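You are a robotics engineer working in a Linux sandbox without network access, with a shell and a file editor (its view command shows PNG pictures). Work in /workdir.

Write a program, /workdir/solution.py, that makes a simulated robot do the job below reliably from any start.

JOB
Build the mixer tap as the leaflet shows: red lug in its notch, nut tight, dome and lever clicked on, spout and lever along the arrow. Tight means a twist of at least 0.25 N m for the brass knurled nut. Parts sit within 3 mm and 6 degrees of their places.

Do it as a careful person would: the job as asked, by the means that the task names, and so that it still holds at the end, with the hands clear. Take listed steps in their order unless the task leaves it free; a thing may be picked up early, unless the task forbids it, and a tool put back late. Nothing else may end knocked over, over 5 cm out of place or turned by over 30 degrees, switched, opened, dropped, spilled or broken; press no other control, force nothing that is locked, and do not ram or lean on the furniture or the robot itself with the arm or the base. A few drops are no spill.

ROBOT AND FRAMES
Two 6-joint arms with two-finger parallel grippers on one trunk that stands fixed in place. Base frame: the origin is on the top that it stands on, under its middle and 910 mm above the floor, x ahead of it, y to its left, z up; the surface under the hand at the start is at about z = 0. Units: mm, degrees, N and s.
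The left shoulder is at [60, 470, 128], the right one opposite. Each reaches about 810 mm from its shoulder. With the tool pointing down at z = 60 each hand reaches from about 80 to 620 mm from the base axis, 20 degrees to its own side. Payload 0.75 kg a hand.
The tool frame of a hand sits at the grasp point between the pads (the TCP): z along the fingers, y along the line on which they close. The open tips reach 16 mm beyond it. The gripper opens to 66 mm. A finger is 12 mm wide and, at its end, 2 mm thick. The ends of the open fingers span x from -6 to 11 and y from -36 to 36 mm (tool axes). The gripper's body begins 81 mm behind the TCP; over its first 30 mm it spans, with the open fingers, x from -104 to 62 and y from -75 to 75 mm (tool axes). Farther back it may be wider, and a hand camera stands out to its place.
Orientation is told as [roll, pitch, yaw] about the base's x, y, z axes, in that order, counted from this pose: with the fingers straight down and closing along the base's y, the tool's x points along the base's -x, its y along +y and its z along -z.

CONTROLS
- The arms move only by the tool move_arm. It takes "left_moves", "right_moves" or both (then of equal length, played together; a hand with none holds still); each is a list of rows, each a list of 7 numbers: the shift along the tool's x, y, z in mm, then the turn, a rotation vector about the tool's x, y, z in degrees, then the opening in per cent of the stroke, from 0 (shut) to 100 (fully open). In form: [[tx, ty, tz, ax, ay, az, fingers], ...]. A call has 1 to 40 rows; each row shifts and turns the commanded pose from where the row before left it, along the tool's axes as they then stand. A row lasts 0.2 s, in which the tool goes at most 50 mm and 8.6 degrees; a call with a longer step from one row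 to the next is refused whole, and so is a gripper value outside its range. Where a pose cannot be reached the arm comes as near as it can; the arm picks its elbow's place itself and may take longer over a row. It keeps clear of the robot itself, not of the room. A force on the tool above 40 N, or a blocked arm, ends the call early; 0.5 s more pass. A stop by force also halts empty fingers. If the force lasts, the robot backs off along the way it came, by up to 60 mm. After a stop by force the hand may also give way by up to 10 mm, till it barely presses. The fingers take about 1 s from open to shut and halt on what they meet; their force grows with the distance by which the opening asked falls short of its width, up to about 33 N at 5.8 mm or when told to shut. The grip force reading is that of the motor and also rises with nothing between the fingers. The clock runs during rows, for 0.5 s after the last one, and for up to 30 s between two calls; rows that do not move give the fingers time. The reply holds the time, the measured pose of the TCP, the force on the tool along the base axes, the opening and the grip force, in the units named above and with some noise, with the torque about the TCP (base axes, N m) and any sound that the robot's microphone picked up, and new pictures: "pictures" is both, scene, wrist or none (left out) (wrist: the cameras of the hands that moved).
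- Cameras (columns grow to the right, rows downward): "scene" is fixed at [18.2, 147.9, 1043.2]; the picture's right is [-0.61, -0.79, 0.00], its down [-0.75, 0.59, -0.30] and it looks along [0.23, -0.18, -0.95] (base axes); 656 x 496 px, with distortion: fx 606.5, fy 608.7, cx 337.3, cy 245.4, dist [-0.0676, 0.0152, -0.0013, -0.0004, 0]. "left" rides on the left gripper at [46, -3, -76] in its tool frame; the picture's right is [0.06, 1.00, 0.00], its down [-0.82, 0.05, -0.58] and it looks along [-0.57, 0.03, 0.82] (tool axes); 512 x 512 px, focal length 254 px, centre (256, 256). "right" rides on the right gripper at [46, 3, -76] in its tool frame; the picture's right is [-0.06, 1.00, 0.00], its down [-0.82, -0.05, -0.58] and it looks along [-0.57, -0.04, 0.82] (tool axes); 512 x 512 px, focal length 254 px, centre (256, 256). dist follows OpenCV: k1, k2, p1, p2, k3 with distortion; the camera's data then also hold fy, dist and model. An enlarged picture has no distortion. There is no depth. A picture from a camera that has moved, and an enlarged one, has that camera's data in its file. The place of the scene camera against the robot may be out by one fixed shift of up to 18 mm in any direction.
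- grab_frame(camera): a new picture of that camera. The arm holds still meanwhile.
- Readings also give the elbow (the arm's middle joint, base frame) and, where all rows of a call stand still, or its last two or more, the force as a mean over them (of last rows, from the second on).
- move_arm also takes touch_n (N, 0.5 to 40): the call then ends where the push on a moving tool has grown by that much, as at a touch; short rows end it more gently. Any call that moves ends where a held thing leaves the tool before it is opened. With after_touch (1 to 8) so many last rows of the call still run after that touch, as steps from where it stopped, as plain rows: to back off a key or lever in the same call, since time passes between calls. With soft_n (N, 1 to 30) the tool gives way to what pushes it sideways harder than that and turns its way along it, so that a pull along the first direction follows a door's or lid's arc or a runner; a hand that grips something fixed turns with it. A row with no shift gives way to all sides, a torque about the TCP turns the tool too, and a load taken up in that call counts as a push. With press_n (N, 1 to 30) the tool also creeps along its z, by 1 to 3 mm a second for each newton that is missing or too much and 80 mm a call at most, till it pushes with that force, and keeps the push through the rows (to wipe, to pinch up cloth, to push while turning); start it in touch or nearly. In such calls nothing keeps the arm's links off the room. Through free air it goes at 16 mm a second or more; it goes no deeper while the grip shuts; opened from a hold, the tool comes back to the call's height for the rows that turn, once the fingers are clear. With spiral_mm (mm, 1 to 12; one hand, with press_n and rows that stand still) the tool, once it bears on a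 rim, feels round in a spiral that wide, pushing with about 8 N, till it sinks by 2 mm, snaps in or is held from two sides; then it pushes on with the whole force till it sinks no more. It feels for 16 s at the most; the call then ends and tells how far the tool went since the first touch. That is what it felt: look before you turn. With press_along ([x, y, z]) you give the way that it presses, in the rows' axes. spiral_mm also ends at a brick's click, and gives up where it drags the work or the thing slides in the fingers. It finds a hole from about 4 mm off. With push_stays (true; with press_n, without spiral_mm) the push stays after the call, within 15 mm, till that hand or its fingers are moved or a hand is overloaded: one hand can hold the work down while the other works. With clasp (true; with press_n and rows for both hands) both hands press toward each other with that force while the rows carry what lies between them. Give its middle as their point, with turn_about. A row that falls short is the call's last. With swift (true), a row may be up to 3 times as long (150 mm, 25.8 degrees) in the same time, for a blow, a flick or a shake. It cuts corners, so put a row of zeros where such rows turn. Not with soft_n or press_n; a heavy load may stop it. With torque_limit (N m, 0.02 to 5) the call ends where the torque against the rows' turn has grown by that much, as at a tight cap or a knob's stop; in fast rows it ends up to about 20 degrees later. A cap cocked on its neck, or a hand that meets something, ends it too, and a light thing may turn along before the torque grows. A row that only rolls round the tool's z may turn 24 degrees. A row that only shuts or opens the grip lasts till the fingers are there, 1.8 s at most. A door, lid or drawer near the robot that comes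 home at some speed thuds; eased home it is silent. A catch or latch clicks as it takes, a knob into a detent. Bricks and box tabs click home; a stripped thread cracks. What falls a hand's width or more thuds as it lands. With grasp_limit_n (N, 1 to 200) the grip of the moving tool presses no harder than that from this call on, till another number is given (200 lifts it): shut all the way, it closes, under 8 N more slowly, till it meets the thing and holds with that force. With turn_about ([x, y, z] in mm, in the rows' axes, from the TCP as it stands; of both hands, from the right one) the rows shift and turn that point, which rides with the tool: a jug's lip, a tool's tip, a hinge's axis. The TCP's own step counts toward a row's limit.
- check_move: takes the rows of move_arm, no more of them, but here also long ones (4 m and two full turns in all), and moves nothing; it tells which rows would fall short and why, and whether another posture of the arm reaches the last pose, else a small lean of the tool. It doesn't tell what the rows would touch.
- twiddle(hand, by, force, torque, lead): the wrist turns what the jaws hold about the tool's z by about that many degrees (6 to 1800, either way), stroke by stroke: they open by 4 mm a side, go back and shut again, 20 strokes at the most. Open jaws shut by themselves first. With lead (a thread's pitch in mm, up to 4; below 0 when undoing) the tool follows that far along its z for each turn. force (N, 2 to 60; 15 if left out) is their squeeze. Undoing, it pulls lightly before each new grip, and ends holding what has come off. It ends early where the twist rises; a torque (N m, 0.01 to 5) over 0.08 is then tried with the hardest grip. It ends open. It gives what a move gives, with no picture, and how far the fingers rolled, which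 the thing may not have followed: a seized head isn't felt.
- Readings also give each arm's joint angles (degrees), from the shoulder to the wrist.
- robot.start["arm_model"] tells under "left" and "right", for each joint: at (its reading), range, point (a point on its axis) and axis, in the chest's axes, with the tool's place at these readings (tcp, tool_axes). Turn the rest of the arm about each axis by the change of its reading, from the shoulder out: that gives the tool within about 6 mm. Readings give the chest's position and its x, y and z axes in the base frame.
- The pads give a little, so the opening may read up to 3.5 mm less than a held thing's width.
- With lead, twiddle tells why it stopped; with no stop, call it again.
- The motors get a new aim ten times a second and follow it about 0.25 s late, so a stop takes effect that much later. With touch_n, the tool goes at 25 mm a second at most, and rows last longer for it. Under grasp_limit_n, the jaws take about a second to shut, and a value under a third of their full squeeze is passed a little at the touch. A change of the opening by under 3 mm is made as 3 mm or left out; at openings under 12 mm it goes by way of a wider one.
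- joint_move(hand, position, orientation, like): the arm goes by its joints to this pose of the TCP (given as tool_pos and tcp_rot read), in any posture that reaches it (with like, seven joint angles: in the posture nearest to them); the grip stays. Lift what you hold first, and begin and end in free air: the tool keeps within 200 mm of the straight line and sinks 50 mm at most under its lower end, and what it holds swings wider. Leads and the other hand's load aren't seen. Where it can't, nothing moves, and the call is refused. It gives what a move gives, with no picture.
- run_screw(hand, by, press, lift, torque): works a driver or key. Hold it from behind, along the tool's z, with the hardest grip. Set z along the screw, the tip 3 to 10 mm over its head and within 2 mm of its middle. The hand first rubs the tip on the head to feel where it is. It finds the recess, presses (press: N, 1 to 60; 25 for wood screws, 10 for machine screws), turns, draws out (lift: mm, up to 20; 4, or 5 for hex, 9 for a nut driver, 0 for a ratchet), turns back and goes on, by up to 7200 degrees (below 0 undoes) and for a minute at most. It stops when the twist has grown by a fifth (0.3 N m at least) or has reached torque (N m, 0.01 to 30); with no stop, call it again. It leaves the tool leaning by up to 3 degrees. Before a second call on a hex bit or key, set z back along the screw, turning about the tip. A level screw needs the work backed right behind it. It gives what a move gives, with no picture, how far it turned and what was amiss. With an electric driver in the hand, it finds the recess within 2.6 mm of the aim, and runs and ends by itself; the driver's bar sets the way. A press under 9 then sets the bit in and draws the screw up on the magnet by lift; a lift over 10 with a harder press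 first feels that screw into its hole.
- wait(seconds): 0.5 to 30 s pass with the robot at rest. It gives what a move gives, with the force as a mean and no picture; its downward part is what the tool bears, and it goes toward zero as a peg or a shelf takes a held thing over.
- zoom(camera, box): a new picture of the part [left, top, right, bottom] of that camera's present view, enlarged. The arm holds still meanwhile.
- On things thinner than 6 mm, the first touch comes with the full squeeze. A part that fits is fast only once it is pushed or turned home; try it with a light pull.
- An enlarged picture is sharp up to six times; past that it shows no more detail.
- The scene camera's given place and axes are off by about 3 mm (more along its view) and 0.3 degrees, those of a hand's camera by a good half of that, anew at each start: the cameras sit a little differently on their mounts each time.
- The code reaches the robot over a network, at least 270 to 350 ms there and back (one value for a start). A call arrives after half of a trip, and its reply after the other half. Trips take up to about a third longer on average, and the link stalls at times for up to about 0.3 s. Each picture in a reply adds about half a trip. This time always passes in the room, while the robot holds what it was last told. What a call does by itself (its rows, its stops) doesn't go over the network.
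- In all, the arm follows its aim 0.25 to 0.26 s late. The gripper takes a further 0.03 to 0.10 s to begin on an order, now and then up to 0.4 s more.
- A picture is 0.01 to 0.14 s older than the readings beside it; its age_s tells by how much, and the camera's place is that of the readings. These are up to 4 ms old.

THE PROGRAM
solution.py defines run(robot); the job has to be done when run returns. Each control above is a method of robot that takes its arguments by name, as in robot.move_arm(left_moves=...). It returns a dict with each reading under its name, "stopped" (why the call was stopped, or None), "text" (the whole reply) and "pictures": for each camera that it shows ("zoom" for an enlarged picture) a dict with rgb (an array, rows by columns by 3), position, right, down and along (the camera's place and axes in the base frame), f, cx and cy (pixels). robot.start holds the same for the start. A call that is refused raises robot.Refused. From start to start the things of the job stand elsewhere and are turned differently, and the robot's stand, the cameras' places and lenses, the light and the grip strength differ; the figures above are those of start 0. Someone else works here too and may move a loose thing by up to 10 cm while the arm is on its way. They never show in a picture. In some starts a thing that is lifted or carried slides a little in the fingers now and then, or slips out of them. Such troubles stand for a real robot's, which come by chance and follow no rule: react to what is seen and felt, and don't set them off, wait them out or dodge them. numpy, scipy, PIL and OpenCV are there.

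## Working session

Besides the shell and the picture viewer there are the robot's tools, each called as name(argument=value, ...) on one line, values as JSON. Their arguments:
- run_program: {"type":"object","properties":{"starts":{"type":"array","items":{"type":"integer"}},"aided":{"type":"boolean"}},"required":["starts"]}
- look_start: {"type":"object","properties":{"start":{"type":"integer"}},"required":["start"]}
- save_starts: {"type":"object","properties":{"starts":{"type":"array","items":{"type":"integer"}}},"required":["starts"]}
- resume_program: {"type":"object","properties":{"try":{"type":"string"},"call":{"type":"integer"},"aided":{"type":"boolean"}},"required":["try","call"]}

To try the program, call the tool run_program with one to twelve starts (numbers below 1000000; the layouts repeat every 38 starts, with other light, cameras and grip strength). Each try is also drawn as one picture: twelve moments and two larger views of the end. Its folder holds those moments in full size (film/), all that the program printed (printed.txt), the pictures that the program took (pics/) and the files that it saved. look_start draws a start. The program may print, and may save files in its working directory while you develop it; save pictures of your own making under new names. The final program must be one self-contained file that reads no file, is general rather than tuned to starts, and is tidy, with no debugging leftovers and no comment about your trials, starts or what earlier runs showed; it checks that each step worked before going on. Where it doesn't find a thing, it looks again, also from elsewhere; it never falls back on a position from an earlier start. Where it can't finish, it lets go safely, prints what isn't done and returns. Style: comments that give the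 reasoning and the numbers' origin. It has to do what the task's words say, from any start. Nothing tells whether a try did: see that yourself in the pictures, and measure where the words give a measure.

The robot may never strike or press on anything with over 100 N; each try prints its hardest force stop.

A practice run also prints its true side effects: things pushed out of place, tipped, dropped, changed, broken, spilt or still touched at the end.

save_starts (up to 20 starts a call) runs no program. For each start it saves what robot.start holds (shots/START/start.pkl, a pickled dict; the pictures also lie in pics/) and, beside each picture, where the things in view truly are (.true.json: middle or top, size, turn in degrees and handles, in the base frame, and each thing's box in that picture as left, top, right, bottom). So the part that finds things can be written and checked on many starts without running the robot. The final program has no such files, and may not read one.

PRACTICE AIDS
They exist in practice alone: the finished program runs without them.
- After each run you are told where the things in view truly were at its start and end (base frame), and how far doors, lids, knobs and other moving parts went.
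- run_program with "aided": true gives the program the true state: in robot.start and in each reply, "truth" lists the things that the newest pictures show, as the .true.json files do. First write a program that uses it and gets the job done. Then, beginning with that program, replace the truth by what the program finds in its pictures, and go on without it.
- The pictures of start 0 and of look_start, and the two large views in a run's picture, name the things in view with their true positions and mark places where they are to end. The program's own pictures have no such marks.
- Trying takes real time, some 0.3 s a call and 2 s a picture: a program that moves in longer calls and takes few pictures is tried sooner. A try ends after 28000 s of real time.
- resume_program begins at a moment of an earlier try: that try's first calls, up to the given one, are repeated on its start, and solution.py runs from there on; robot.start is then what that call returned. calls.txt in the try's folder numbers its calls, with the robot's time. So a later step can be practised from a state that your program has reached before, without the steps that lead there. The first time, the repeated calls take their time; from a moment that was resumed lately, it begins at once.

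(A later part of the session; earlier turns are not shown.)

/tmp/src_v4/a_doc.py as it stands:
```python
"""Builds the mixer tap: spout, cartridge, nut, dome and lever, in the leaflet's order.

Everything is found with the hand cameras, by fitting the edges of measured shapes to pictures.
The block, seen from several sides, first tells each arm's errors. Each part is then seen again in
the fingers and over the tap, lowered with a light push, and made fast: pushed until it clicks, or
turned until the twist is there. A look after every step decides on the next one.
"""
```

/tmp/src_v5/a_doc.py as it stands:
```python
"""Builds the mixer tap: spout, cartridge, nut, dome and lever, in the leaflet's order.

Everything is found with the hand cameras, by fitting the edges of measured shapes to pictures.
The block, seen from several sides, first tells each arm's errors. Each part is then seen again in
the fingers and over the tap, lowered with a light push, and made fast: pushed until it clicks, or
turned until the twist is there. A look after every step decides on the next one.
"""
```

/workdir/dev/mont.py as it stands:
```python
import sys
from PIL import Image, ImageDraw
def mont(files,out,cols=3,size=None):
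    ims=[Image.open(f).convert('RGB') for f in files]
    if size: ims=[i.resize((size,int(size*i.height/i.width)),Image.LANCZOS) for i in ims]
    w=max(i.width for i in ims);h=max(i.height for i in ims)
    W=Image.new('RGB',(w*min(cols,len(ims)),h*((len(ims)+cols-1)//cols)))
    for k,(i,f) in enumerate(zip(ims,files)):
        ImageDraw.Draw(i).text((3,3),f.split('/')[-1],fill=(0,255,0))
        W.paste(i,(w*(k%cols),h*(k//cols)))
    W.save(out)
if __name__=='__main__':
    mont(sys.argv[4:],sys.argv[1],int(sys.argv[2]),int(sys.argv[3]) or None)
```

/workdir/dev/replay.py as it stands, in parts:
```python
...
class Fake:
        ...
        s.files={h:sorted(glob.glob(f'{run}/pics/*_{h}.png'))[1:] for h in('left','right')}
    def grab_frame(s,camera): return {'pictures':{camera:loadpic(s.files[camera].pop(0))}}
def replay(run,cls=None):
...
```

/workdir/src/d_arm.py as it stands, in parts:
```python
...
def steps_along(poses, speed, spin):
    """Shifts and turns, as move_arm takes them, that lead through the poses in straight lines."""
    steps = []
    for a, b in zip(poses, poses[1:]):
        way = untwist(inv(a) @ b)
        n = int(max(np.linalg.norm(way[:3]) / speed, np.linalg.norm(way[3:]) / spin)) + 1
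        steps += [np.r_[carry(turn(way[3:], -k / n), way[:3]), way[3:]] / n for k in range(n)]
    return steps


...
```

run_program(starts=[1108,1083,1078,1077,1082,1091])

```text
start 1108: the program ran to its end; ended at 1134 s after 425 calls; force stops 0; side effects: none; picture: runs/067_start1108/film.png
truly, at the start (base frame, mm): tap body block middle [218.0, 26.0, 84.0], turned -23.0 degrees; tap cartridge middle [226.0, 185.0, 42.0], turned -92.0 degrees; swivel spout middle [307.0, -290.0, 30.0], turned 174.0 degrees; brass knurled nut middle [197.0, 324.0, 23.0], turned -85.0 degrees; chrome dome cover middle [104.0, 329.0, 33.0], turned -121.0 degrees; tap lever middle [343.0, 255.0, 28.0], turned 64.0 degrees; tap parts board middle [251.0, -2.0, 40.0], turned -90.0 degrees; tap leaflet middle [566.0, -10.0, 133.0], turned -91.0 degrees
truly, at the end (base frame, mm): tap body block middle [217.0, 25.0, 84.0], turned -23.0 degrees; swivel spout middle [241.0, 15.0, 133.0], turned -22.0 degrees; chrome dome cover middle [162.0, 48.0, 157.0], turned -35.0 degrees; tap lever middle [197.0, 33.0, 205.0], turned -24.0 degrees
Trying again: stopped in row 5 (left hand): the held thing left the tool; the commanded pose is now the measured one.
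The nut is not in the fingers.
The nut is tight at 0.55 N m.
The tap is built.

start 1083: the program ran to its end; ended at 904 s after 328 calls; force stops 0; side effects: none; picture: runs/067_start1083/film.png
truly, at the start (base frame, mm): tap body block middle [209.0, 8.0, 84.0], turned 99.0 degrees; tap cartridge middle [167.0, 293.0, 42.0], turned -89.0 degrees; swivel spout middle [301.0, -172.0, 67.0], turned 1.0 degrees; brass knurled nut middle [206.0, 375.0, 21.0], turned 10.0 degrees; chrome dome cover middle [210.0, 206.0, 36.0], turned -9.0 degrees; tap lever middle [440.0, 337.0, 28.0], turned -32.0 degrees; tap parts board middle [293.0, 28.0, 40.0], turned -89.0 degrees; tap leaflet middle [592.0, -66.0, 133.0], turned -80.0 degrees
truly, at the end (base frame, mm): tap body block middle [210.0, 8.0, 84.0], turned 99.0 degrees; tap cartridge middle [221.0, -50.0, 164.0], turned 99.0 degrees; swivel spout middle [206.0, 34.0, 133.0], turned 99.0 degrees; brass knurled nut middle [219.0, -51.0, 161.0], turned -161.0 degrees; chrome dome cover middle [219.0, -51.0, 157.0], turned 15.0 degrees; tap lever middle [213.0, -13.0, 205.0], turned 100.0 degrees
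The nut is tight at 0.51 N m.
The lever has slid in the fingers; taking it afresh.
The tap is built.

start 1078: the program ran to its end; ended at 944 s after 374 calls; force stops 0; side effects: none; picture: runs/067_start1078/film.png
truly, at the start (base frame, mm): tap body block middle [290.0, 28.0, 84.0], turned -180.0 degrees; tap cartridge middle [174.0, 222.0, 42.0], turned -89.0 degrees; swivel spout middle [325.0, -190.0, 30.0], turned 119.0 degrees; brass knurled nut middle [335.0, 261.0, 23.0], turned -65.0 degrees; chrome dome cover middle [153.0, 359.0, 32.0], turned -68.0 degrees; tap lever middle [451.0, 281.0, 28.0], turned -16.0 degrees; tap parts board middle [293.0, 12.0, 40.0], turned -91.0 degrees; tap leaflet middle [590.0, -26.0, 133.0], turned -94.0 degrees
truly, at the end (base frame, mm): tap body block middle [294.0, 42.0, 84.0], turned -175.0 degrees; tap cartridge middle [355.0, 48.0, 164.0], turned -176.0 degrees; swivel spout middle [269.0, 39.0, 133.0], turned -175.0 degrees; brass knurled nut middle [354.0, 47.0, 161.0], turned 121.0 degrees; chrome dome cover middle [354.0, 47.0, 157.0], turned 42.0 degrees; tap lever middle [317.0, 43.0, 205.0], turned -175.0 degrees
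Trying again: stopped in row 7 (left hand): the held thing left the tool; the commanded pose is now the measured one.
The nut is not in the fingers.
The nut is tight at 0.57 N m.
The tap is built.

start 1077: the program ran to its end; ended at 986 s after 378 calls; force stops 0; side effects: none; picture: runs/067_start1077/film.png
truly, at the start (base frame, mm): tap body block middle [297.0, 7.0, 84.0], turned -18.0 degrees; tap cartridge middle [281.0, 172.0, 42.0], turned 44.0 degrees; swivel spout middle [289.0, -200.0, 67.0], turned -2.0 degrees; brass knurled nut middle [297.0, 290.0, 23.0], turned -3.0 degrees; chrome dome cover middle [163.0, 291.0, 36.0], turned 82.0 degrees; tap lever middle [437.0, 307.0, 28.0], turned -64.0 degrees; tap parts board middle [291.0, 0.0, 40.0], turned -92.0 degrees; tap leaflet middle [589.0, -48.0, 133.0], turned -93.0 degrees
truly, at the end (base frame, mm): tap body block middle [296.0, 3.0, 84.0], turned -17.0 degrees; tap cartridge middle [238.0, 19.0, 164.0], turned -17.0 degrees; swivel spout middle [321.0, -3.0, 133.0], turned -16.0 degrees; brass knurled nut middle [238.0, 21.0, 161.0], turned -56.0 degrees; chrome dome cover middle [238.0, 21.0, 157.0], turned 75.0 degrees; tap lever middle [275.0, 9.0, 205.0], turned -17.0 degrees
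Trying again: stopped in row 5 (right hand): the held thing left the tool; the commanded pose is now the measured one.
The spout is not in the fingers.
Trying again: stopped in row 8 (left hand): the held thing left the tool; the commanded pose is now the measured one.
The nut is not in the fingers.
The nut is tight at 0.53 N m.
The tap is built.

start 1082: the program ran to its end; ended at 1015 s after 385 calls; force stops 0; side effects: none; picture: runs/067_start1082/film.png
truly, at the start (base frame, mm): tap body block middle [208.0, -57.0, 84.0], turned -139.0 degrees; tap cartridge middle [143.0, 357.0, 33.0], turned 178.0 degrees; swivel spout middle [260.0, -262.0, 30.0], turned 88.0 degrees; brass knurled nut middle [265.0, 335.0, 20.0], turned 74.0 degrees; chrome dome cover middle [296.0, 171.0, 36.0], turned -97.0 degrees; tap lever middle [427.0, 308.0, 15.0], turned -28.0 degrees; tap parts board middle [266.0, -22.0, 40.0], turned -97.0 degrees; tap leaflet middle [599.0, -57.0, 133.0], turned -92.0 degrees
truly, at the end (base frame, mm): tap body block middle [210.0, -58.0, 84.0], turned -139.0 degrees; tap cartridge middle [255.0, -18.0, 164.0], turned -139.0 degrees; swivel spout middle [191.0, -75.0, 133.0], turned -139.0 degrees; chrome dome cover middle [256.0, -18.0, 157.0], turned -106.0 degrees; tap lever middle [228.0, -45.0, 205.0], turned -137.0 degrees
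Trying again: the nut is not where it should be.
The nut is tight at 0.71 N m.
The tap is built.

start 1091: the program ran to its end; ended at 1205 s after 478 calls; force stops 0; side effects: none; picture: runs/067_start1091/film.png
truly, at the start (base frame, mm): tap body block middle [233.0, -72.0, 84.0], turned -177.0 degrees; tap cartridge middle [89.0, 291.0, 18.0], turned 90.0 degrees; swivel spout middle [281.0, -315.0, 25.0], turned 118.0 degrees; chrome dome cover middle [181.0, 177.0, 36.0], turned 173.0 degrees; tap lever middle [340.0, 240.0, 28.0], turned 9.0 degrees; tap parts board middle [265.0, -26.0, 40.0], turned -94.0 degrees; tap leaflet middle [599.0, -95.0, 133.0], turned -87.0 degrees
truly, at the end (base frame, mm): tap body block middle [240.0, -68.0, 84.0], turned -176.0 degrees; swivel spout middle [214.0, -69.0, 133.0], turned -177.0 degrees; chrome dome cover middle [300.0, -65.0, 157.0], turned 157.0 degrees; tap lever middle [262.0, -66.0, 205.0], turned -177.0 degrees
Trying again: the robot keeps its arm from going there.
Trying again: the robot keeps its arm from going there.
Trying again: the robot keeps its arm from going there.
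Trying again: the robot keeps its arm from going there.
The nut is tight at 0.55 N m.
The tap is built.
```

```bash
cd /workdir; for s in 1108 1078 1077; do echo == $s; grep -A8 "^DROP" runs/067_start$s/log.txt | grep "DROP\|^inspect" | cut -c1-150; done; grep -B3 -A12 "TROUBLE" runs/067_start1091/log.txt | grep -v '^  File\|^    [a-z^~]\|^Traceback\|^$' | cut -c1-260 | head -50
```

```text
== 1108
DROP nut [196. 329.  50.]
inspect nut 0.44 0.44 995 mid [194. 330.  24.] tilt 3 yaw -89
== 1078
DROP nut [367. 184.  70.]
inspect nut 0.3 0.2 574 mid [397. 362.  23.] tilt 73 yaw -8
inspect nut 0.22 0.22 595 mid [410. 360.  86.] tilt 103 yaw -7
inspect nut 0.75 0.75 999 mid [354. 213.  18.] tilt 1 yaw -90
== 1077
DROP spout [ 294. -202.   93.]
inspect spout 0.49 0.65 1305 mid [ 298. -205.   67.] tilt 1 yaw -4
DROP nut [248.  26. 220.]
<run_path>.Trouble: the robot keeps its arm from going there
TROUBLE Trouble('the robot keeps its arm from going there')
  recognise cartridge [(0.71, 89), (0.71, 89), (0.7, 89), (0.7, 89), (0.7, 89), (0.7, 87), (0.7, 87), (0.7, 89), (0.68, 87)]
  red 0.79
inspect cartridge 0.71 0.7 811 mid [ 93. 289.  19.] tilt 90 yaw 90
choose cartridge  10.57 ('left', 35.2, 'lean', 45, 'way', 3.3)
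 refit cartridge 0.59 424 0 [ 0.54  1.34  2.88  0.48 -1.07 -0.35]
    !! t=467.7 gap=57.1 F=[-0.2  0.1  0.8] T=[ 0.04 -0.07  0.07] None ["left hand out of reach, approached as far as the arm can: row 4 (row 4: the arm would meet the robot's body; short by 7.0 mm and 0.0 degrees)"]
       ~~~~~~~~~^^^^^^^^^^^^^^^^^^^^^^^^^^^^^^^^^^^^^^^^^^^^^^
--
<run_path>.Trouble: the robot keeps its arm from going there
TROUBLE Trouble('the robot keeps its arm from going there')
  recognise cartridge [(0.66, 89), (0.66, 89), (0.66, 88), (0.66, 89), (0.66, 89), (0.66, 89), (0.66, 89), (0.65, 89), (0.64, 87)]
  red 0.68
inspect cartridge 0.64 0.67 831 mid [ 93. 289.  19.] tilt 89 yaw 91
choose cartridge  13.19 ('left', 35.2, 'lean', 55, 'way', 3.3)
choose cartridge aside 6.46 ('left', 35.2, 'lean', 60, 'way', 0)
 refit cartridge 0.55 406 0 [-0.27  0.64  1.86 -0.44  0.5   0.05]
    !! t=494.9 gap=57.1 F=[-0.6 -0.5  1.5] T=[ 0.08 -0.05  0.1 ] None ["left hand out of reach, approached as far as the arm can: row 4 (row 4: the arm would meet the robot's body; short by 7.0 mm and 0.0 degrees)"]
       ~~~~~~~~~^^^^^^^^^^^^^^^^^^^^^^^^^^^^^^^^^^^^^^^^^^^^^^
--
<run_path>.Trouble: the robot keeps its arm from going there
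TROUBLE Trouble('the robot keeps its arm from going there')
  recognise cartridge [(0.65, 89), (0.65, 89), (0.65, 88), (0.65, 89), (0.65, 89), (0.65, 89), (0.61, 90), (0.6, 90), (0.28, 102)]
  red 0.69
inspect cartridge 0.65 0.67 786 mid [ 93. 289.  20.] tilt 89 yaw 91
choose cartridge  13.17 ('left', 35.2, 'lean', 55, 'way', 3.3)
choose cartridge aside 7.57 ('left', 35.2, 'lean', 60, 'way', 0)
 refit cartridge 0.63 425 0 [-0.02  0.34  2.05 -0.35 -0.03 -0.45]
    !! t=520.6 gap=57.1 F=[-0.4  0.5  2.5] T=[ 0.08 -0.06  0.06] None ["left hand out of reach, approached as far as the arm can: row 4 (row 4: the arm would meet the robot's body; short by 3.0 mm and 0.0 degrees)"]
       ~~~~~~~~~^^^^^^^^^^^^^^^^^^^^^^^^^^^^^^^^^^^^^^^^^^^^^^
--
<run_path>.Trouble: the robot keeps its arm from going there
TROUBLE Trouble('the robot keeps its arm from going there')
  recognise cartridge [(0.64, 90), (0.63, 90), (0.63, 90), (0.63, 90), (0.63, 89), (0.63, 89), (0.63, 90), (0.63, 90), (0.27, 104)]
  red 0.43
inspect cartridge 0.61 0.64 828 mid [ 93. 289.  20.] tilt 90 yaw 90
choose cartridge  17.47 ('left', 35.2, 'lean', 78, 'way', 3.2)
choose cartridge aside 10.38 ('left', 35.2, 'lean', 90, 'way', np.float64(9.5))
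 refit cartridge 0.52 416 0 [ 1.31  0.45 -0.96 -0.07 -0.26  0.43]
 shut cartridge t=548.5 gap=35.0 F=[0.3 0.4 8.3] T=[ 0.18 -0.02 -0.02]
 refit cartridge 0.55 291 0 [ 0.7   0.13  0.53  0.49 -0.67  0.41]
  recognise cartridge [(0.62, 90), (0.62, 90), (0.62, 90), (0.61, 90), (0.61, 90), (0.61, 90), (0.61, 90), (0.61, 90), (0.61, 90)]
  red 0.71
inspect cartridge 0.62 0.61 750 mid [ 91. 292.  20.] tilt 90 yaw -77
choose cartridge  10.24 ('left', 35.2, 'lean', 45, 'way', 3.2)
```

```bash
cd /workdir; python3 dev/final.py /workdir/solution.py; cp solution.py dev/final_v6.py; rm -rf /tmp/src_v6; cp -r src /tmp/src_v6; md5sum solution.py; grep -c "DBG\|CHAOS\|DROP" solution.py; diff dev/final_v5.py solution.py | head -90
```

```text
2358 lines; long: []
unused: ['_']
  local unused in hides {'eye'}
undefined: set()
b42220c9e3208603e0d3f5db4391e178  solution.py
0
785a786
> ROUND = ("cartridge", "nut", "dome")
922a924,927
>         detours = [[raised(hand.joints, first), raised(goal, last)]
>                    for first, last in sorted(itertools.product((0, 6, 14, 25, 40), repeat=2), key=sum)]
>         if hand.load in ROUND:  # should it slip, it rolls the farther the deeper it falls
>             detours.insert(0, low_stops(hand.links, hand.joints, goal, free))
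924,927c929,931
<         for first, last in sorted(itertools.product((0, 6, 14, 25, 40), repeat=2), key=sum):
<             stops = [hand.joints, raised(hand.joints, first), raised(goal, last), goal]
<             path = stops[:1]
<             for stop in stops[1:]:
---
>         for stops in detours:
>             path = [hand.joints]
>             for stop in (*stops, goal):
935a940,960
> def low_stops(links, start, goal, free):
>     """Postures about every 25 mm between two others, or none if one is out of reach. Each is 12 mm
>     higher than is just free, for the arm's sag, and the way climbs and sinks by 60 degrees at most."""
>     def at(q, height):
>         pose = links.tool(q)
>         pose[2, 3] = height
>         return links.solve(pose, q)
> 
>     def fits(q):
>         return strain(links, q) < np.inf and free([start, q, goal]) >= 0
> 
>     first, last = links.tool(start)[:3, 3], links.tool(goal)[:3, 3]
>     far = np.hypot(*(last - first)[:2])
>     shares = np.linspace(0, 1, int(far / 25) + 2)
>     even = start + np.outer(shares[1:-1], goal - start)
>     heights = np.arange(min(first[2], last[2]), max(first[2], last[2]) + 150, 8)
>     needs = [first[2], *(next((z for z in heights if fits(at(q, z - 12))), heights[-1]) for q in even), last[2]]
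>     stops = [at(q, (needs - np.sqrt(3) * far * np.abs(shares - share)).max()) for q, share in zip(even, shares[1:])]
>     return stops if all(strain(links, q) < np.inf for q in stops) else []
> 
> 
980c1005
<     level = 45 < tilt(pose) < 135 and name not in ("spout", "lever")
---
>     level = 45 < tilt(pose) < 135 and name in ROUND
1329c1354
<     topples = [(poses[0], turn(heading(a), 90)) for a in range(0, 180, 30) if name not in ("spout", "lever")]
---
>     topples = [(poses[0], turn(heading(a), 90)) for a in range(0, 180, 30) if name in ROUND]
1620c1645
< HEADED = ("spout", "cartridge", "lever")  # these end in line with the block; the others are round
---
> HEADED = ("spout", "cartridge", "lever")  # these end in line with the block
1914c1939
<         if name in ("cartridge", "nut", "dome"):
---
>         if name in ROUND:
1932c1957
<             if cost and name not in ("spout", "lever"):  # it has to be taken again, slanting from its top
---
>             if cost and name in ROUND:  # it has to be taken again, slanting from its top
```

run_program(starts=[1110,1111,1112,1113,1114,1115])

```text
start 1110: the program ran to its end; ended at 951 s after 359 calls; force stops 0; side effects: none; picture: runs/068_start1110/film.png
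truly, at the start (base frame, mm): tap body block middle [291.0, 25.0, 84.0], turned 3.0 degrees; tap cartridge middle [192.0, 220.0, 42.0], turned 84.0 degrees; swivel spout middle [289.0, -304.0, 26.0], turned 99.0 degrees; brass knurled nut middle [278.0, 250.0, 23.0], turned 39.0 degrees; chrome dome cover middle [178.0, -105.0, 36.0], turned 5.0 degrees; tap lever middle [271.0, 335.0, 14.0], turned 1.0 degrees; tap parts board middle [263.0, -28.0, 40.0], turned -97.0 degrees; tap leaflet middle [604.0, -84.0, 133.0], turned -86.0 degrees
truly, at the end (base frame, mm): tap body block middle [290.0, 21.0, 84.0], turned 4.0 degrees; tap cartridge middle [230.0, 16.0, 164.0], turned 4.0 degrees; swivel spout middle [315.0, 24.0, 133.0], turned 4.0 degrees; brass knurled nut middle [230.0, 17.0, 161.0], turned 43.0 degrees; chrome dome cover middle [230.0, 17.0, 157.0], turned 40.0 degrees; tap lever middle [268.0, 20.0, 205.0], turned 4.0 degrees
The nut is tight at 0.51 N m.
The tap is built.

start 1111: the program ran to its end; ended at 1008 s after 396 calls; force stops 0; side effects: none; picture: runs/068_start1111/film.png
truly, at the start (base frame, mm): tap body block middle [223.0, 34.0, 84.0], turned -173.0 degrees; tap cartridge middle [156.0, 369.0, 33.0], turned 48.0 degrees; swivel spout middle [302.0, -253.0, 30.0], turned 100.0 degrees; brass knurled nut middle [265.0, 341.0, 20.0], turned 81.0 degrees; chrome dome cover middle [161.0, 240.0, 36.0], turned -16.0 degrees; tap lever middle [433.0, 285.0, 28.0], turned 35.0 degrees; tap parts board middle [272.0, -12.0, 40.0], turned -94.0 degrees; tap leaflet middle [603.0, -72.0, 133.0], turned -95.0 degrees
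truly, at the end (base frame, mm): tap body block middle [229.0, 30.0, 84.0], turned -175.0 degrees; tap cartridge middle [288.0, 36.0, 164.0], turned -176.0 degrees; swivel spout middle [203.0, 26.0, 133.0], turned -174.0 degrees; brass knurled nut middle [288.0, 35.0, 161.0], turned -57.0 degrees; chrome dome cover middle [288.0, 35.0, 157.0], turned -10.0 degrees; tap lever middle [251.0, 31.0, 205.0], turned -175.0 degrees
Trying again: stopped in row 2 (left hand): the held thing left the tool; the commanded pose is now the measured one.
The cartridge is not in the fingers.
Trying again: the robot keeps its arm from going there.
Trying again: stopped in row 10 (left hand): the held thing left the tool; the commanded pose is now the measured one.
The nut is not in the fingers.
Trying again: stopped in row 6 (left hand): the held thing left the tool; the commanded pose is now the measured one.
The nut is not in the fingers.
The nut is tight at 0.51 N m.
The tap is built.

start 1112: the program ran to its end; ended at 1107 s after 418 calls; force stops 1, the hardest at 42 N; side effects: none; picture: runs/068_start1112/film.png
truly, at the start (base frame, mm): tap body block middle [277.0, -82.0, 84.0], turned 61.0 degrees; tap cartridge middle [184.0, 117.0, 42.0], turned -111.0 degrees; swivel spout middle [230.0, -308.0, 30.0], turned -14.0 degrees; brass knurled nut middle [223.0, 298.0, 19.0], turned -91.0 degrees; chrome dome cover middle [283.0, 111.0, 36.0], turned 89.0 degrees; tap lever middle [338.0, 367.0, 19.0], turned 121.0 degrees; tap parts board middle [296.0, -62.0, 40.0], turned -90.0 degrees; tap leaflet middle [597.0, -78.0, 133.0], turned -102.0 degrees
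truly, at the end (base frame, mm): tap body block middle [282.0, -73.0, 84.0], turned 60.0 degrees; tap cartridge middle [253.0, -126.0, 164.0], turned 59.0 degrees; swivel spout middle [294.0, -50.0, 133.0], turned 61.0 degrees; brass knurled nut middle [252.0, -125.0, 161.0], turned 9.0 degrees; chrome dome cover middle [252.0, -125.0, 157.0], turned 149.0 degrees; tap lever middle [271.0, -92.0, 205.0], turned 60.0 degrees
Trying again: stopped in row 9 (left hand): the held thing left the tool; the commanded pose is now the measured one.
The nut is not in the fingers.
The nut is tight at 0.51 N m.
The tap is built.

start 1113: the program ran to its end; ended at 988 s after 352 calls; force stops 0; side effects: none; picture: runs/068_start1113/film.png
truly, at the start (base frame, mm): tap body block middle [226.0, -52.0, 84.0], turned 38.0 degrees; tap cartridge middle [88.0, 196.0, 17.0], turned -90.0 degrees; swivel spout middle [326.0, -283.0, 30.0], turned 28.0 degrees; chrome dome cover middle [339.0, 138.0, 36.0], turned -15.0 degrees; tap lever middle [363.0, 397.0, 19.0], turned 64.0 degrees; tap parts board middle [290.0, -26.0, 40.0], turned -92.0 degrees; tap leaflet middle [599.0, 81.0, 133.0], turned -81.0 degrees
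truly, at the end (base frame, mm): tap body block middle [224.0, -50.0, 84.0], turned 37.0 degrees; swivel spout middle [245.0, -34.0, 133.0], turned 37.0 degrees; chrome dome cover middle [176.0, -86.0, 157.0], turned -82.0 degrees; tap lever middle [206.0, -62.0, 205.0], turned 38.0 degrees
The nut is tight at 0.58 N m.
The tap is built.

start 1114: the program ran to its end; ended at 884 s after 323 calls; force stops 0; side effects: none; picture: runs/068_start1114/film.png
truly, at the start (base frame, mm): tap body block middle [201.0, 4.0, 84.0], turned -92.0 degrees; tap cartridge middle [58.0, 135.0, 16.0], turned -100.0 degrees; swivel spout middle [285.0, -242.0, 30.0], turned -13.0 degrees; brass knurled nut middle [279.0, 269.0, 23.0], turned 134.0 degrees; chrome dome cover middle [280.0, 171.0, 36.0], turned 179.0 degrees; tap lever middle [352.0, 294.0, 28.0], turned 87.0 degrees; tap parts board middle [241.0, 2.0, 40.0], turned -92.0 degrees; tap leaflet middle [555.0, 12.0, 133.0], turned -83.0 degrees
truly, at the end (base frame, mm): tap body block middle [202.0, 6.0, 84.0], turned -92.0 degrees; tap cartridge middle [204.0, 66.0, 164.0], turned -90.0 degrees; swivel spout middle [201.0, -20.0, 133.0], turned -92.0 degrees; brass knurled nut middle [205.0, 66.0, 161.0], turned 52.0 degrees; chrome dome cover middle [205.0, 66.0, 157.0], turned -172.0 degrees; tap lever middle [203.0, 28.0, 205.0], turned -94.0 degrees
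The nut is tight at 0.56 N m.
The tap is built.

start 1115: the program ran to its end; ended at 990 s after 372 calls; force stops 0; side effects: none; picture: runs/068_start1115/film.png
truly, at the start (base frame, mm): tap body block middle [297.0, 8.0, 84.0], turned -18.0 degrees; tap cartridge middle [281.0, 172.0, 42.0], turned 44.0 degrees; swivel spout middle [289.0, -200.0, 67.0], turned -2.0 degrees; brass knurled nut middle [297.0, 290.0, 23.0], turned -3.0 degrees; chrome dome cover middle [163.0, 291.0, 36.0], turned 82.0 degrees; tap lever middle [437.0, 307.0, 28.0], turned -64.0 degrees; tap parts board middle [291.0, 0.0, 40.0], turned -92.0 degrees; tap leaflet middle [589.0, -48.0, 133.0], turned -93.0 degrees
truly, at the end (base frame, mm): tap body block middle [296.0, 5.0, 84.0], turned -18.0 degrees; tap cartridge middle [239.0, 22.0, 164.0], turned -18.0 degrees; swivel spout middle [321.0, -1.0, 133.0], turned -17.0 degrees; brass knurled nut middle [239.0, 23.0, 161.0], turned 115.0 degrees; chrome dome cover middle [239.0, 23.0, 157.0], turned 78.0 degrees; tap lever middle [276.0, 13.0, 205.0], turned -17.0 degrees
Trying again: stopped in row 5 (left hand): the held thing left the tool; the commanded pose is now the measured one.
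The nut is not in the fingers.
The nut is tight at 0.51 N m.
Trying again: stopped in row 8 (left hand): the held thing left the tool; the commanded pose is now the measured one.
The lever is not in the fingers.
The tap is built.
```

```bash
cd /workdir; md5sum solution.py dev/final_v6.py; ls runs | tail -8
```

```text
b42220c9e3208603e0d3f5db4391e178  solution.py
b42220c9e3208603e0d3f5db4391e178  dev/final_v6.py
067_start1091
067_start1108
068_start1110
068_start1111
068_start1112
068_start1113
068_start1114
068_start1115
```

run_program(starts=[1116,1117,1118,1119,1120,1121])

```text
start 1116: the program ran to its end; ended at 983 s after 377 calls; force stops 0; side effects: none; picture: runs/069_start1116/film.png
truly, at the start (base frame, mm): tap body block middle [290.0, 28.0, 84.0], turned -180.0 degrees; tap cartridge middle [174.0, 222.0, 42.0], turned -89.0 degrees; swivel spout middle [325.0, -190.0, 30.0], turned 119.0 degrees; brass knurled nut middle [335.0, 261.0, 23.0], turned -65.0 degrees; chrome dome cover middle [153.0, 359.0, 32.0], turned -68.0 degrees; tap lever middle [451.0, 281.0, 28.0], turned -16.0 degrees; tap parts board middle [293.0, 12.0, 40.0], turned -91.0 degrees; tap leaflet middle [590.0, -26.0, 133.0], turned -94.0 degrees
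truly, at the end (base frame, mm): tap body block middle [298.0, 31.0, 84.0], turned -179.0 degrees; tap cartridge middle [358.0, 34.0, 164.0], turned -179.0 degrees; swivel spout middle [272.0, 29.0, 133.0], turned -178.0 degrees; brass knurled nut middle [358.0, 32.0, 161.0], turned 51.0 degrees; chrome dome cover middle [358.0, 32.0, 157.0], turned 54.0 degrees; tap lever middle [320.0, 31.0, 205.0], turned -179.0 degrees
The nut is tight at 0.57 N m.
The tap is built.

start 1117: the program ran to its end; ended at 1049 s after 388 calls; force stops 0; side effects: none; picture: runs/069_start1117/film.png
truly, at the start (base frame, mm): tap body block middle [248.0, -47.0, 84.0], turned -94.0 degrees; tap cartridge middle [163.0, 149.0, 42.0], turned -100.0 degrees; swivel spout middle [248.0, -325.0, 27.0], turned -103.0 degrees; brass knurled nut middle [288.0, 210.0, 23.0], turned 16.0 degrees; chrome dome cover middle [139.0, 230.0, 33.0], turned 15.0 degrees; tap lever middle [323.0, 306.0, 13.0], turned -11.0 degrees; tap parts board middle [288.0, -49.0, 40.0], turned -94.0 degrees; tap leaflet middle [606.0, 4.0, 133.0], turned -87.0 degrees
truly, at the end (base frame, mm): tap body block middle [251.0, -51.0, 84.0], turned -94.0 degrees; tap cartridge middle [254.0, 9.0, 164.0], turned -99.0 degrees; swivel spout middle [249.0, -76.0, 133.0], turned -94.0 degrees; brass knurled nut middle [255.0, 9.0, 161.0], turned -39.0 degrees; chrome dome cover middle [255.0, 9.0, 157.0], turned 50.0 degrees; tap lever middle [252.0, -29.0, 205.0], turned -96.0 degrees
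The nut is tight at 0.52 N m.
The tap is built.

start 1118: the program ran to its end; ended at 1227 s after 433 calls; force stops 0; side effects: none; picture: runs/069_start1118/film.png
truly, at the start (base frame, mm): tap body block middle [198.0, 45.0, 84.0], turned 173.0 degrees; tap cartridge middle [258.0, -106.0, 42.0], turned -14.0 degrees; swivel spout middle [273.0, -266.0, 25.0], turned 96.0 degrees; brass knurled nut middle [170.0, 261.0, 23.0], turned 16.0 degrees; chrome dome cover middle [242.0, 205.0, 36.0], turned -88.0 degrees; tap lever middle [336.0, 307.0, 28.0], turned -120.0 degrees; tap parts board middle [245.0, 10.0, 40.0], turned -88.0 degrees; tap leaflet middle [564.0, 26.0, 133.0], turned -95.0 degrees
truly, at the end (base frame, mm): tap body block middle [203.0, 42.0, 84.0], turned 172.0 degrees; tap cartridge middle [263.0, 35.0, 164.0], turned 169.0 degrees; swivel spout middle [178.0, 46.0, 133.0], turned 172.0 degrees; brass knurled nut middle [262.0, 34.0, 161.0], turned -121.0 degrees; chrome dome cover middle [262.0, 34.0, 157.0], turned -93.0 degrees; tap lever middle [225.0, 37.0, 205.0], turned 174.0 degrees
The nut is tight at 0.51 N m.
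Trying again: the lever is not where it should be.
The tap is built.

start 1119: the program ran to its end; ended at 2570 s after 926 calls; force stops 0; side effects: none; picture: runs/069_start1119/film.png
truly, at the start (base frame, mm): tap body block middle [244.0, -17.0, 84.0], turned -90.0 degrees; tap cartridge middle [148.0, 270.0, 42.0], turned -156.0 degrees; swivel spout middle [177.0, -191.0, 29.0], turned 178.0 degrees; brass knurled nut middle [255.0, 282.0, 23.0], turned -89.0 degrees; chrome dome cover middle [315.0, 163.0, 36.0], turned -60.0 degrees; tap lever middle [376.0, 284.0, 28.0], turned 19.0 degrees; tap parts board middle [284.0, -17.0, 40.0], turned -90.0 degrees; tap leaflet middle [563.0, -12.0, 133.0], turned -90.0 degrees
truly, at the end (base frame, mm): tap body block middle [244.0, -17.0, 84.0], turned -91.0 degrees; tap cartridge middle [148.0, 270.0, 42.0], turned -156.0 degrees; swivel spout middle [177.0, -164.0, 34.0], turned 155.0 degrees; brass knurled nut middle [255.0, 282.0, 23.0], turned -89.0 degrees; chrome dome cover middle [315.0, 163.0, 36.0], turned -60.0 degrees; tap lever middle [376.0, 284.0, 28.0], turned 19.0 degrees
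Trying again: stopped in row 13 (right hand): the held thing left the tool; the commanded pose is now the measured one.
The spout is not in the fingers.
Trying again: the spout is not where it should be.
Trying again: the spout is not where it should be.
Trying again: the spout is not where it should be.
Trying again: the spout is not where it should be.
Trying again: the spout is not where it should be.
Trying again: the spout is not where it should be.
Trying again: the spout is not where it should be.
Trying again: the spout is not where it should be.
Trying again: the spout is not where it should be.
Trying again: the spout is not where it should be.
Trying again: the spout is not where it should be.
Trying again: the spout is not where it should be.
Trying again: the spout is not where it should be.
Trying again: the spout is not where it should be.
Trying again: the spout is not where it should be.
The spout is not in the fingers.
Trying again: the spout is not where it should be.
Trying again: the spout is not where it should be.
Trying again: the spout is not where it should be.
Stopped: the spout is not home. Not done: spout, cartridge, nut, dome, lever.

start 1120: the program ran to its end; ended at 945 s after 347 calls; force stops 0; side effects: none; picture: runs/069_start1120/film.png
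truly, at the start (base frame, mm): tap body block middle [208.0, -57.0, 84.0], turned -139.0 degrees; tap cartridge middle [143.0, 357.0, 33.0], turned 178.0 degrees; swivel spout middle [260.0, -262.0, 30.0], turned 88.0 degrees; brass knurled nut middle [265.0, 335.0, 20.0], turned 74.0 degrees; chrome dome cover middle [296.0, 171.0, 36.0], turned -97.0 degrees; tap lever middle [427.0, 308.0, 15.0], turned -28.0 degrees; tap parts board middle [266.0, -22.0, 40.0], turned -97.0 degrees; tap leaflet middle [599.0, -57.0, 133.0], turned -92.0 degrees
truly, at the end (base frame, mm): tap body block middle [211.0, -57.0, 84.0], turned -140.0 degrees; tap cartridge middle [256.0, -17.0, 164.0], turned -140.0 degrees; swivel spout middle [191.0, -74.0, 133.0], turned -140.0 degrees; brass knurled nut middle [256.0, -19.0, 161.0], turned -96.0 degrees; chrome dome cover middle [256.0, -19.0, 157.0], turned -112.0 degrees; tap lever middle [228.0, -44.0, 205.0], turned -139.0 degrees
Trying again: the cartridge is not where it should be.
The nut is tight at 0.56 N m.
The tap is built.

start 1121: the program ran to its end; ended at 976 s after 370 calls; force stops 0; side effects: none; picture: runs/069_start1121/film.png
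truly, at the start (base frame, mm): tap body block middle [209.0, 8.0, 84.0], turned 99.0 degrees; tap cartridge middle [167.0, 293.0, 42.0], turned -89.0 degrees; swivel spout middle [301.0, -172.0, 67.0], turned 1.0 degrees; brass knurled nut middle [206.0, 375.0, 21.0], turned 10.0 degrees; chrome dome cover middle [210.0, 206.0, 36.0], turned -9.0 degrees; tap lever middle [440.0, 337.0, 28.0], turned -32.0 degrees; tap parts board middle [293.0, 28.0, 40.0], turned -89.0 degrees; tap leaflet middle [592.0, -66.0, 133.0], turned -80.0 degrees
truly, at the end (base frame, mm): tap body block middle [211.0, 9.0, 84.0], turned 100.0 degrees; swivel spout middle [207.0, 34.0, 133.0], turned 100.0 degrees; chrome dome cover middle [221.0, -50.0, 157.0], turned 93.0 degrees; tap lever middle [214.0, -13.0, 205.0], turned 101.0 degrees
The nut is tight at 0.56 N m.
Trying again: the lever is not where it should be.
The tap is built.
```

View /workdir/runs/069_start1119/film.png

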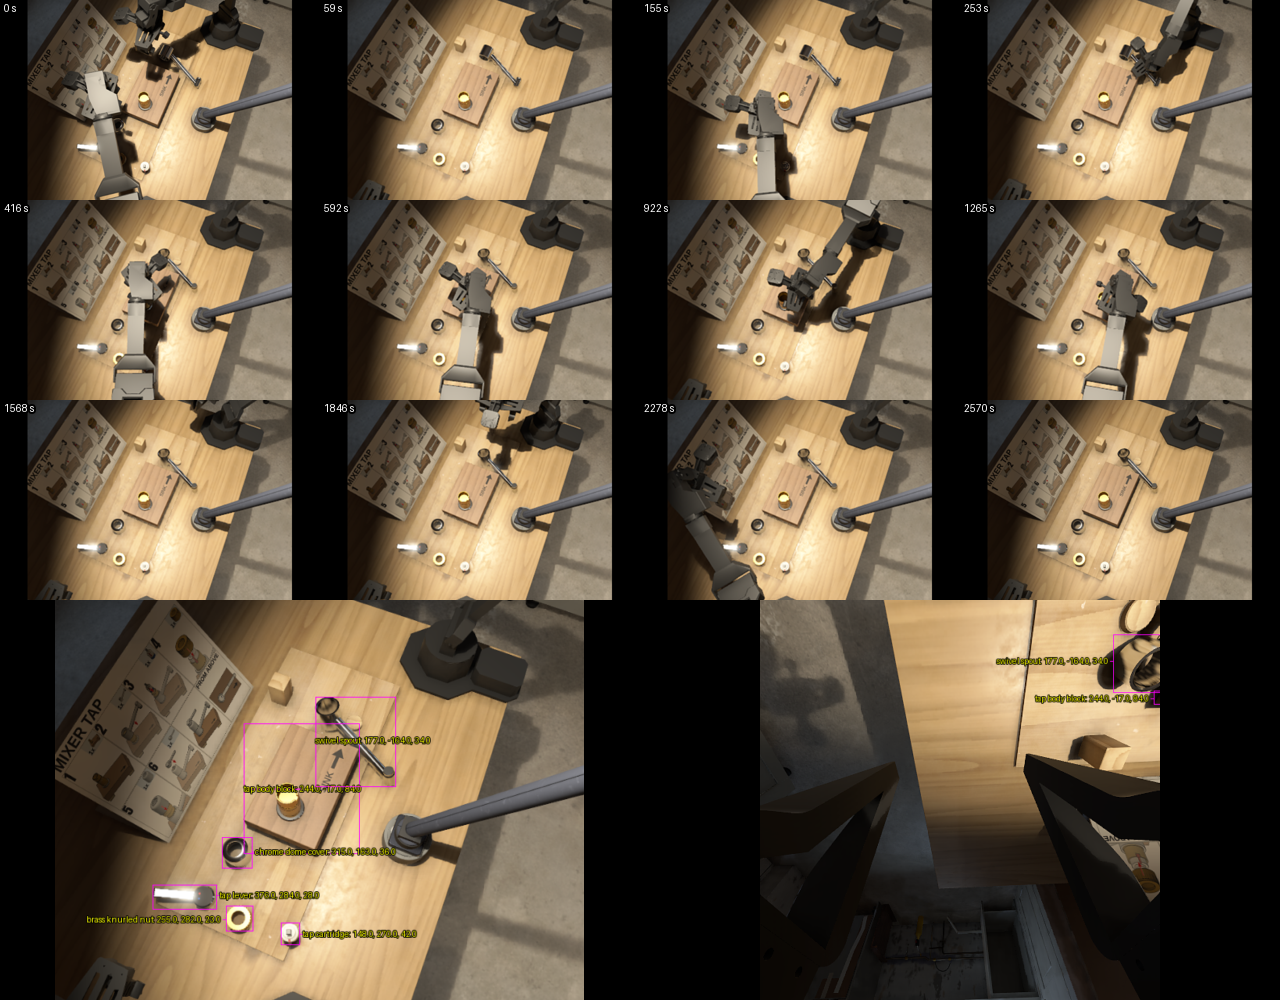

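```bash
cd /workdir; R=runs/069_start1119; sed -n 70,190p $R/calls.txt | tr '\n' ';' | sed 's/move_arm/m/g; s/ s / /g; s/grab_frame/G/g'; python3 dev/mont.py v/f1119.png 7 224 $(ls $R/pics/*.png | sed -n 32,73p)
```

```text
70 248.4 m;71 249.6 m;72 250.8 m;73 252.6 m;74 254.4 m;75 254.7 zoom;76 259.0 m;77 261.2 m;78 263.4 m;79 268.0 m;80 268.3 G;81 270.2 m;82 270.5 G;83 272.6 m;84 272.9 G;85 274.9 m;86 275.1 G;87 277.3 m;88 277.6 G;89 288.3 m;90 288.6 zoom;91 292.7 m;92 293.0 zoom;93 301.5 m;94 301.8 zoom;95 306.5 m;96 306.8 zoom;97 315.9 m;98 316.1 zoom;99 320.3 m;100 320.6 zoom;101 327.8 m;102 328.1 zoom;103 333.1 m;104 333.4 zoom;105 340.3 m;106 340.6 zoom;107 344.2 m;108 344.4 zoom;109 354.3 m;110 354.6 zoom;111 358.1 m;112 358.4 zoom;113 364.4 m;114 370.0 m;115 370.3 zoom;116 372.0 m;117 373.1 m;118 374.3 m;119 375.5 m;120 378.1 m;121 379.3 m;122 381.1 m;123 383.5 m;124 385.1 m;125 387.3 m;126 393.5 m;127 393.8 zoom;128 398.2 m;129 398.4 zoom;130 407.8 m;131 408.0 zoom;132 411.6 m;133 411.9 zoom;134 416.3 m;135 416.6 zoom;136 418.6 m;137 421.1 m;138 423.3 m;139 425.7 m;140 427.6 m;141 429.8 m;142 433.6 m;143 433.9 zoom;144 437.4 m;145 437.7 zoom;146 448.2 m;147 448.6 zoom;148 451.5 m;149 451.8 zoom;150 458.2 m;151 464.8 m;152 465.1 zoom;153 466.8 m;154 468.2 m;155 470.9 m;156 472.1 m;157 473.3 m;158 475.1 m;159 477.5 m;160 479.3 m;161 481.4 m;162 485.1 m;163 485.4 zoom;164 488.9 m;165 489.2 zoom;166 502.0 m;167 506.2 m;168 506.4 G;169 508.2 m;170 508.5 G;171 510.6 m;172 510.9 G;173 512.7 m;174 513.0 G;175 514.9 m;176 515.2 G;177 525.3 m;178 525.6 zoom;179 529.1 m;180 529.4 zoom;181 537.0 m;182 537.3 zoom;183 541.4 m;184 541.7 zoom;185 551.5 m;186 551.7 zoom;187 555.9 m;188 556.2 zoom;189 561.9 m;190 562.2 zoom;
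```

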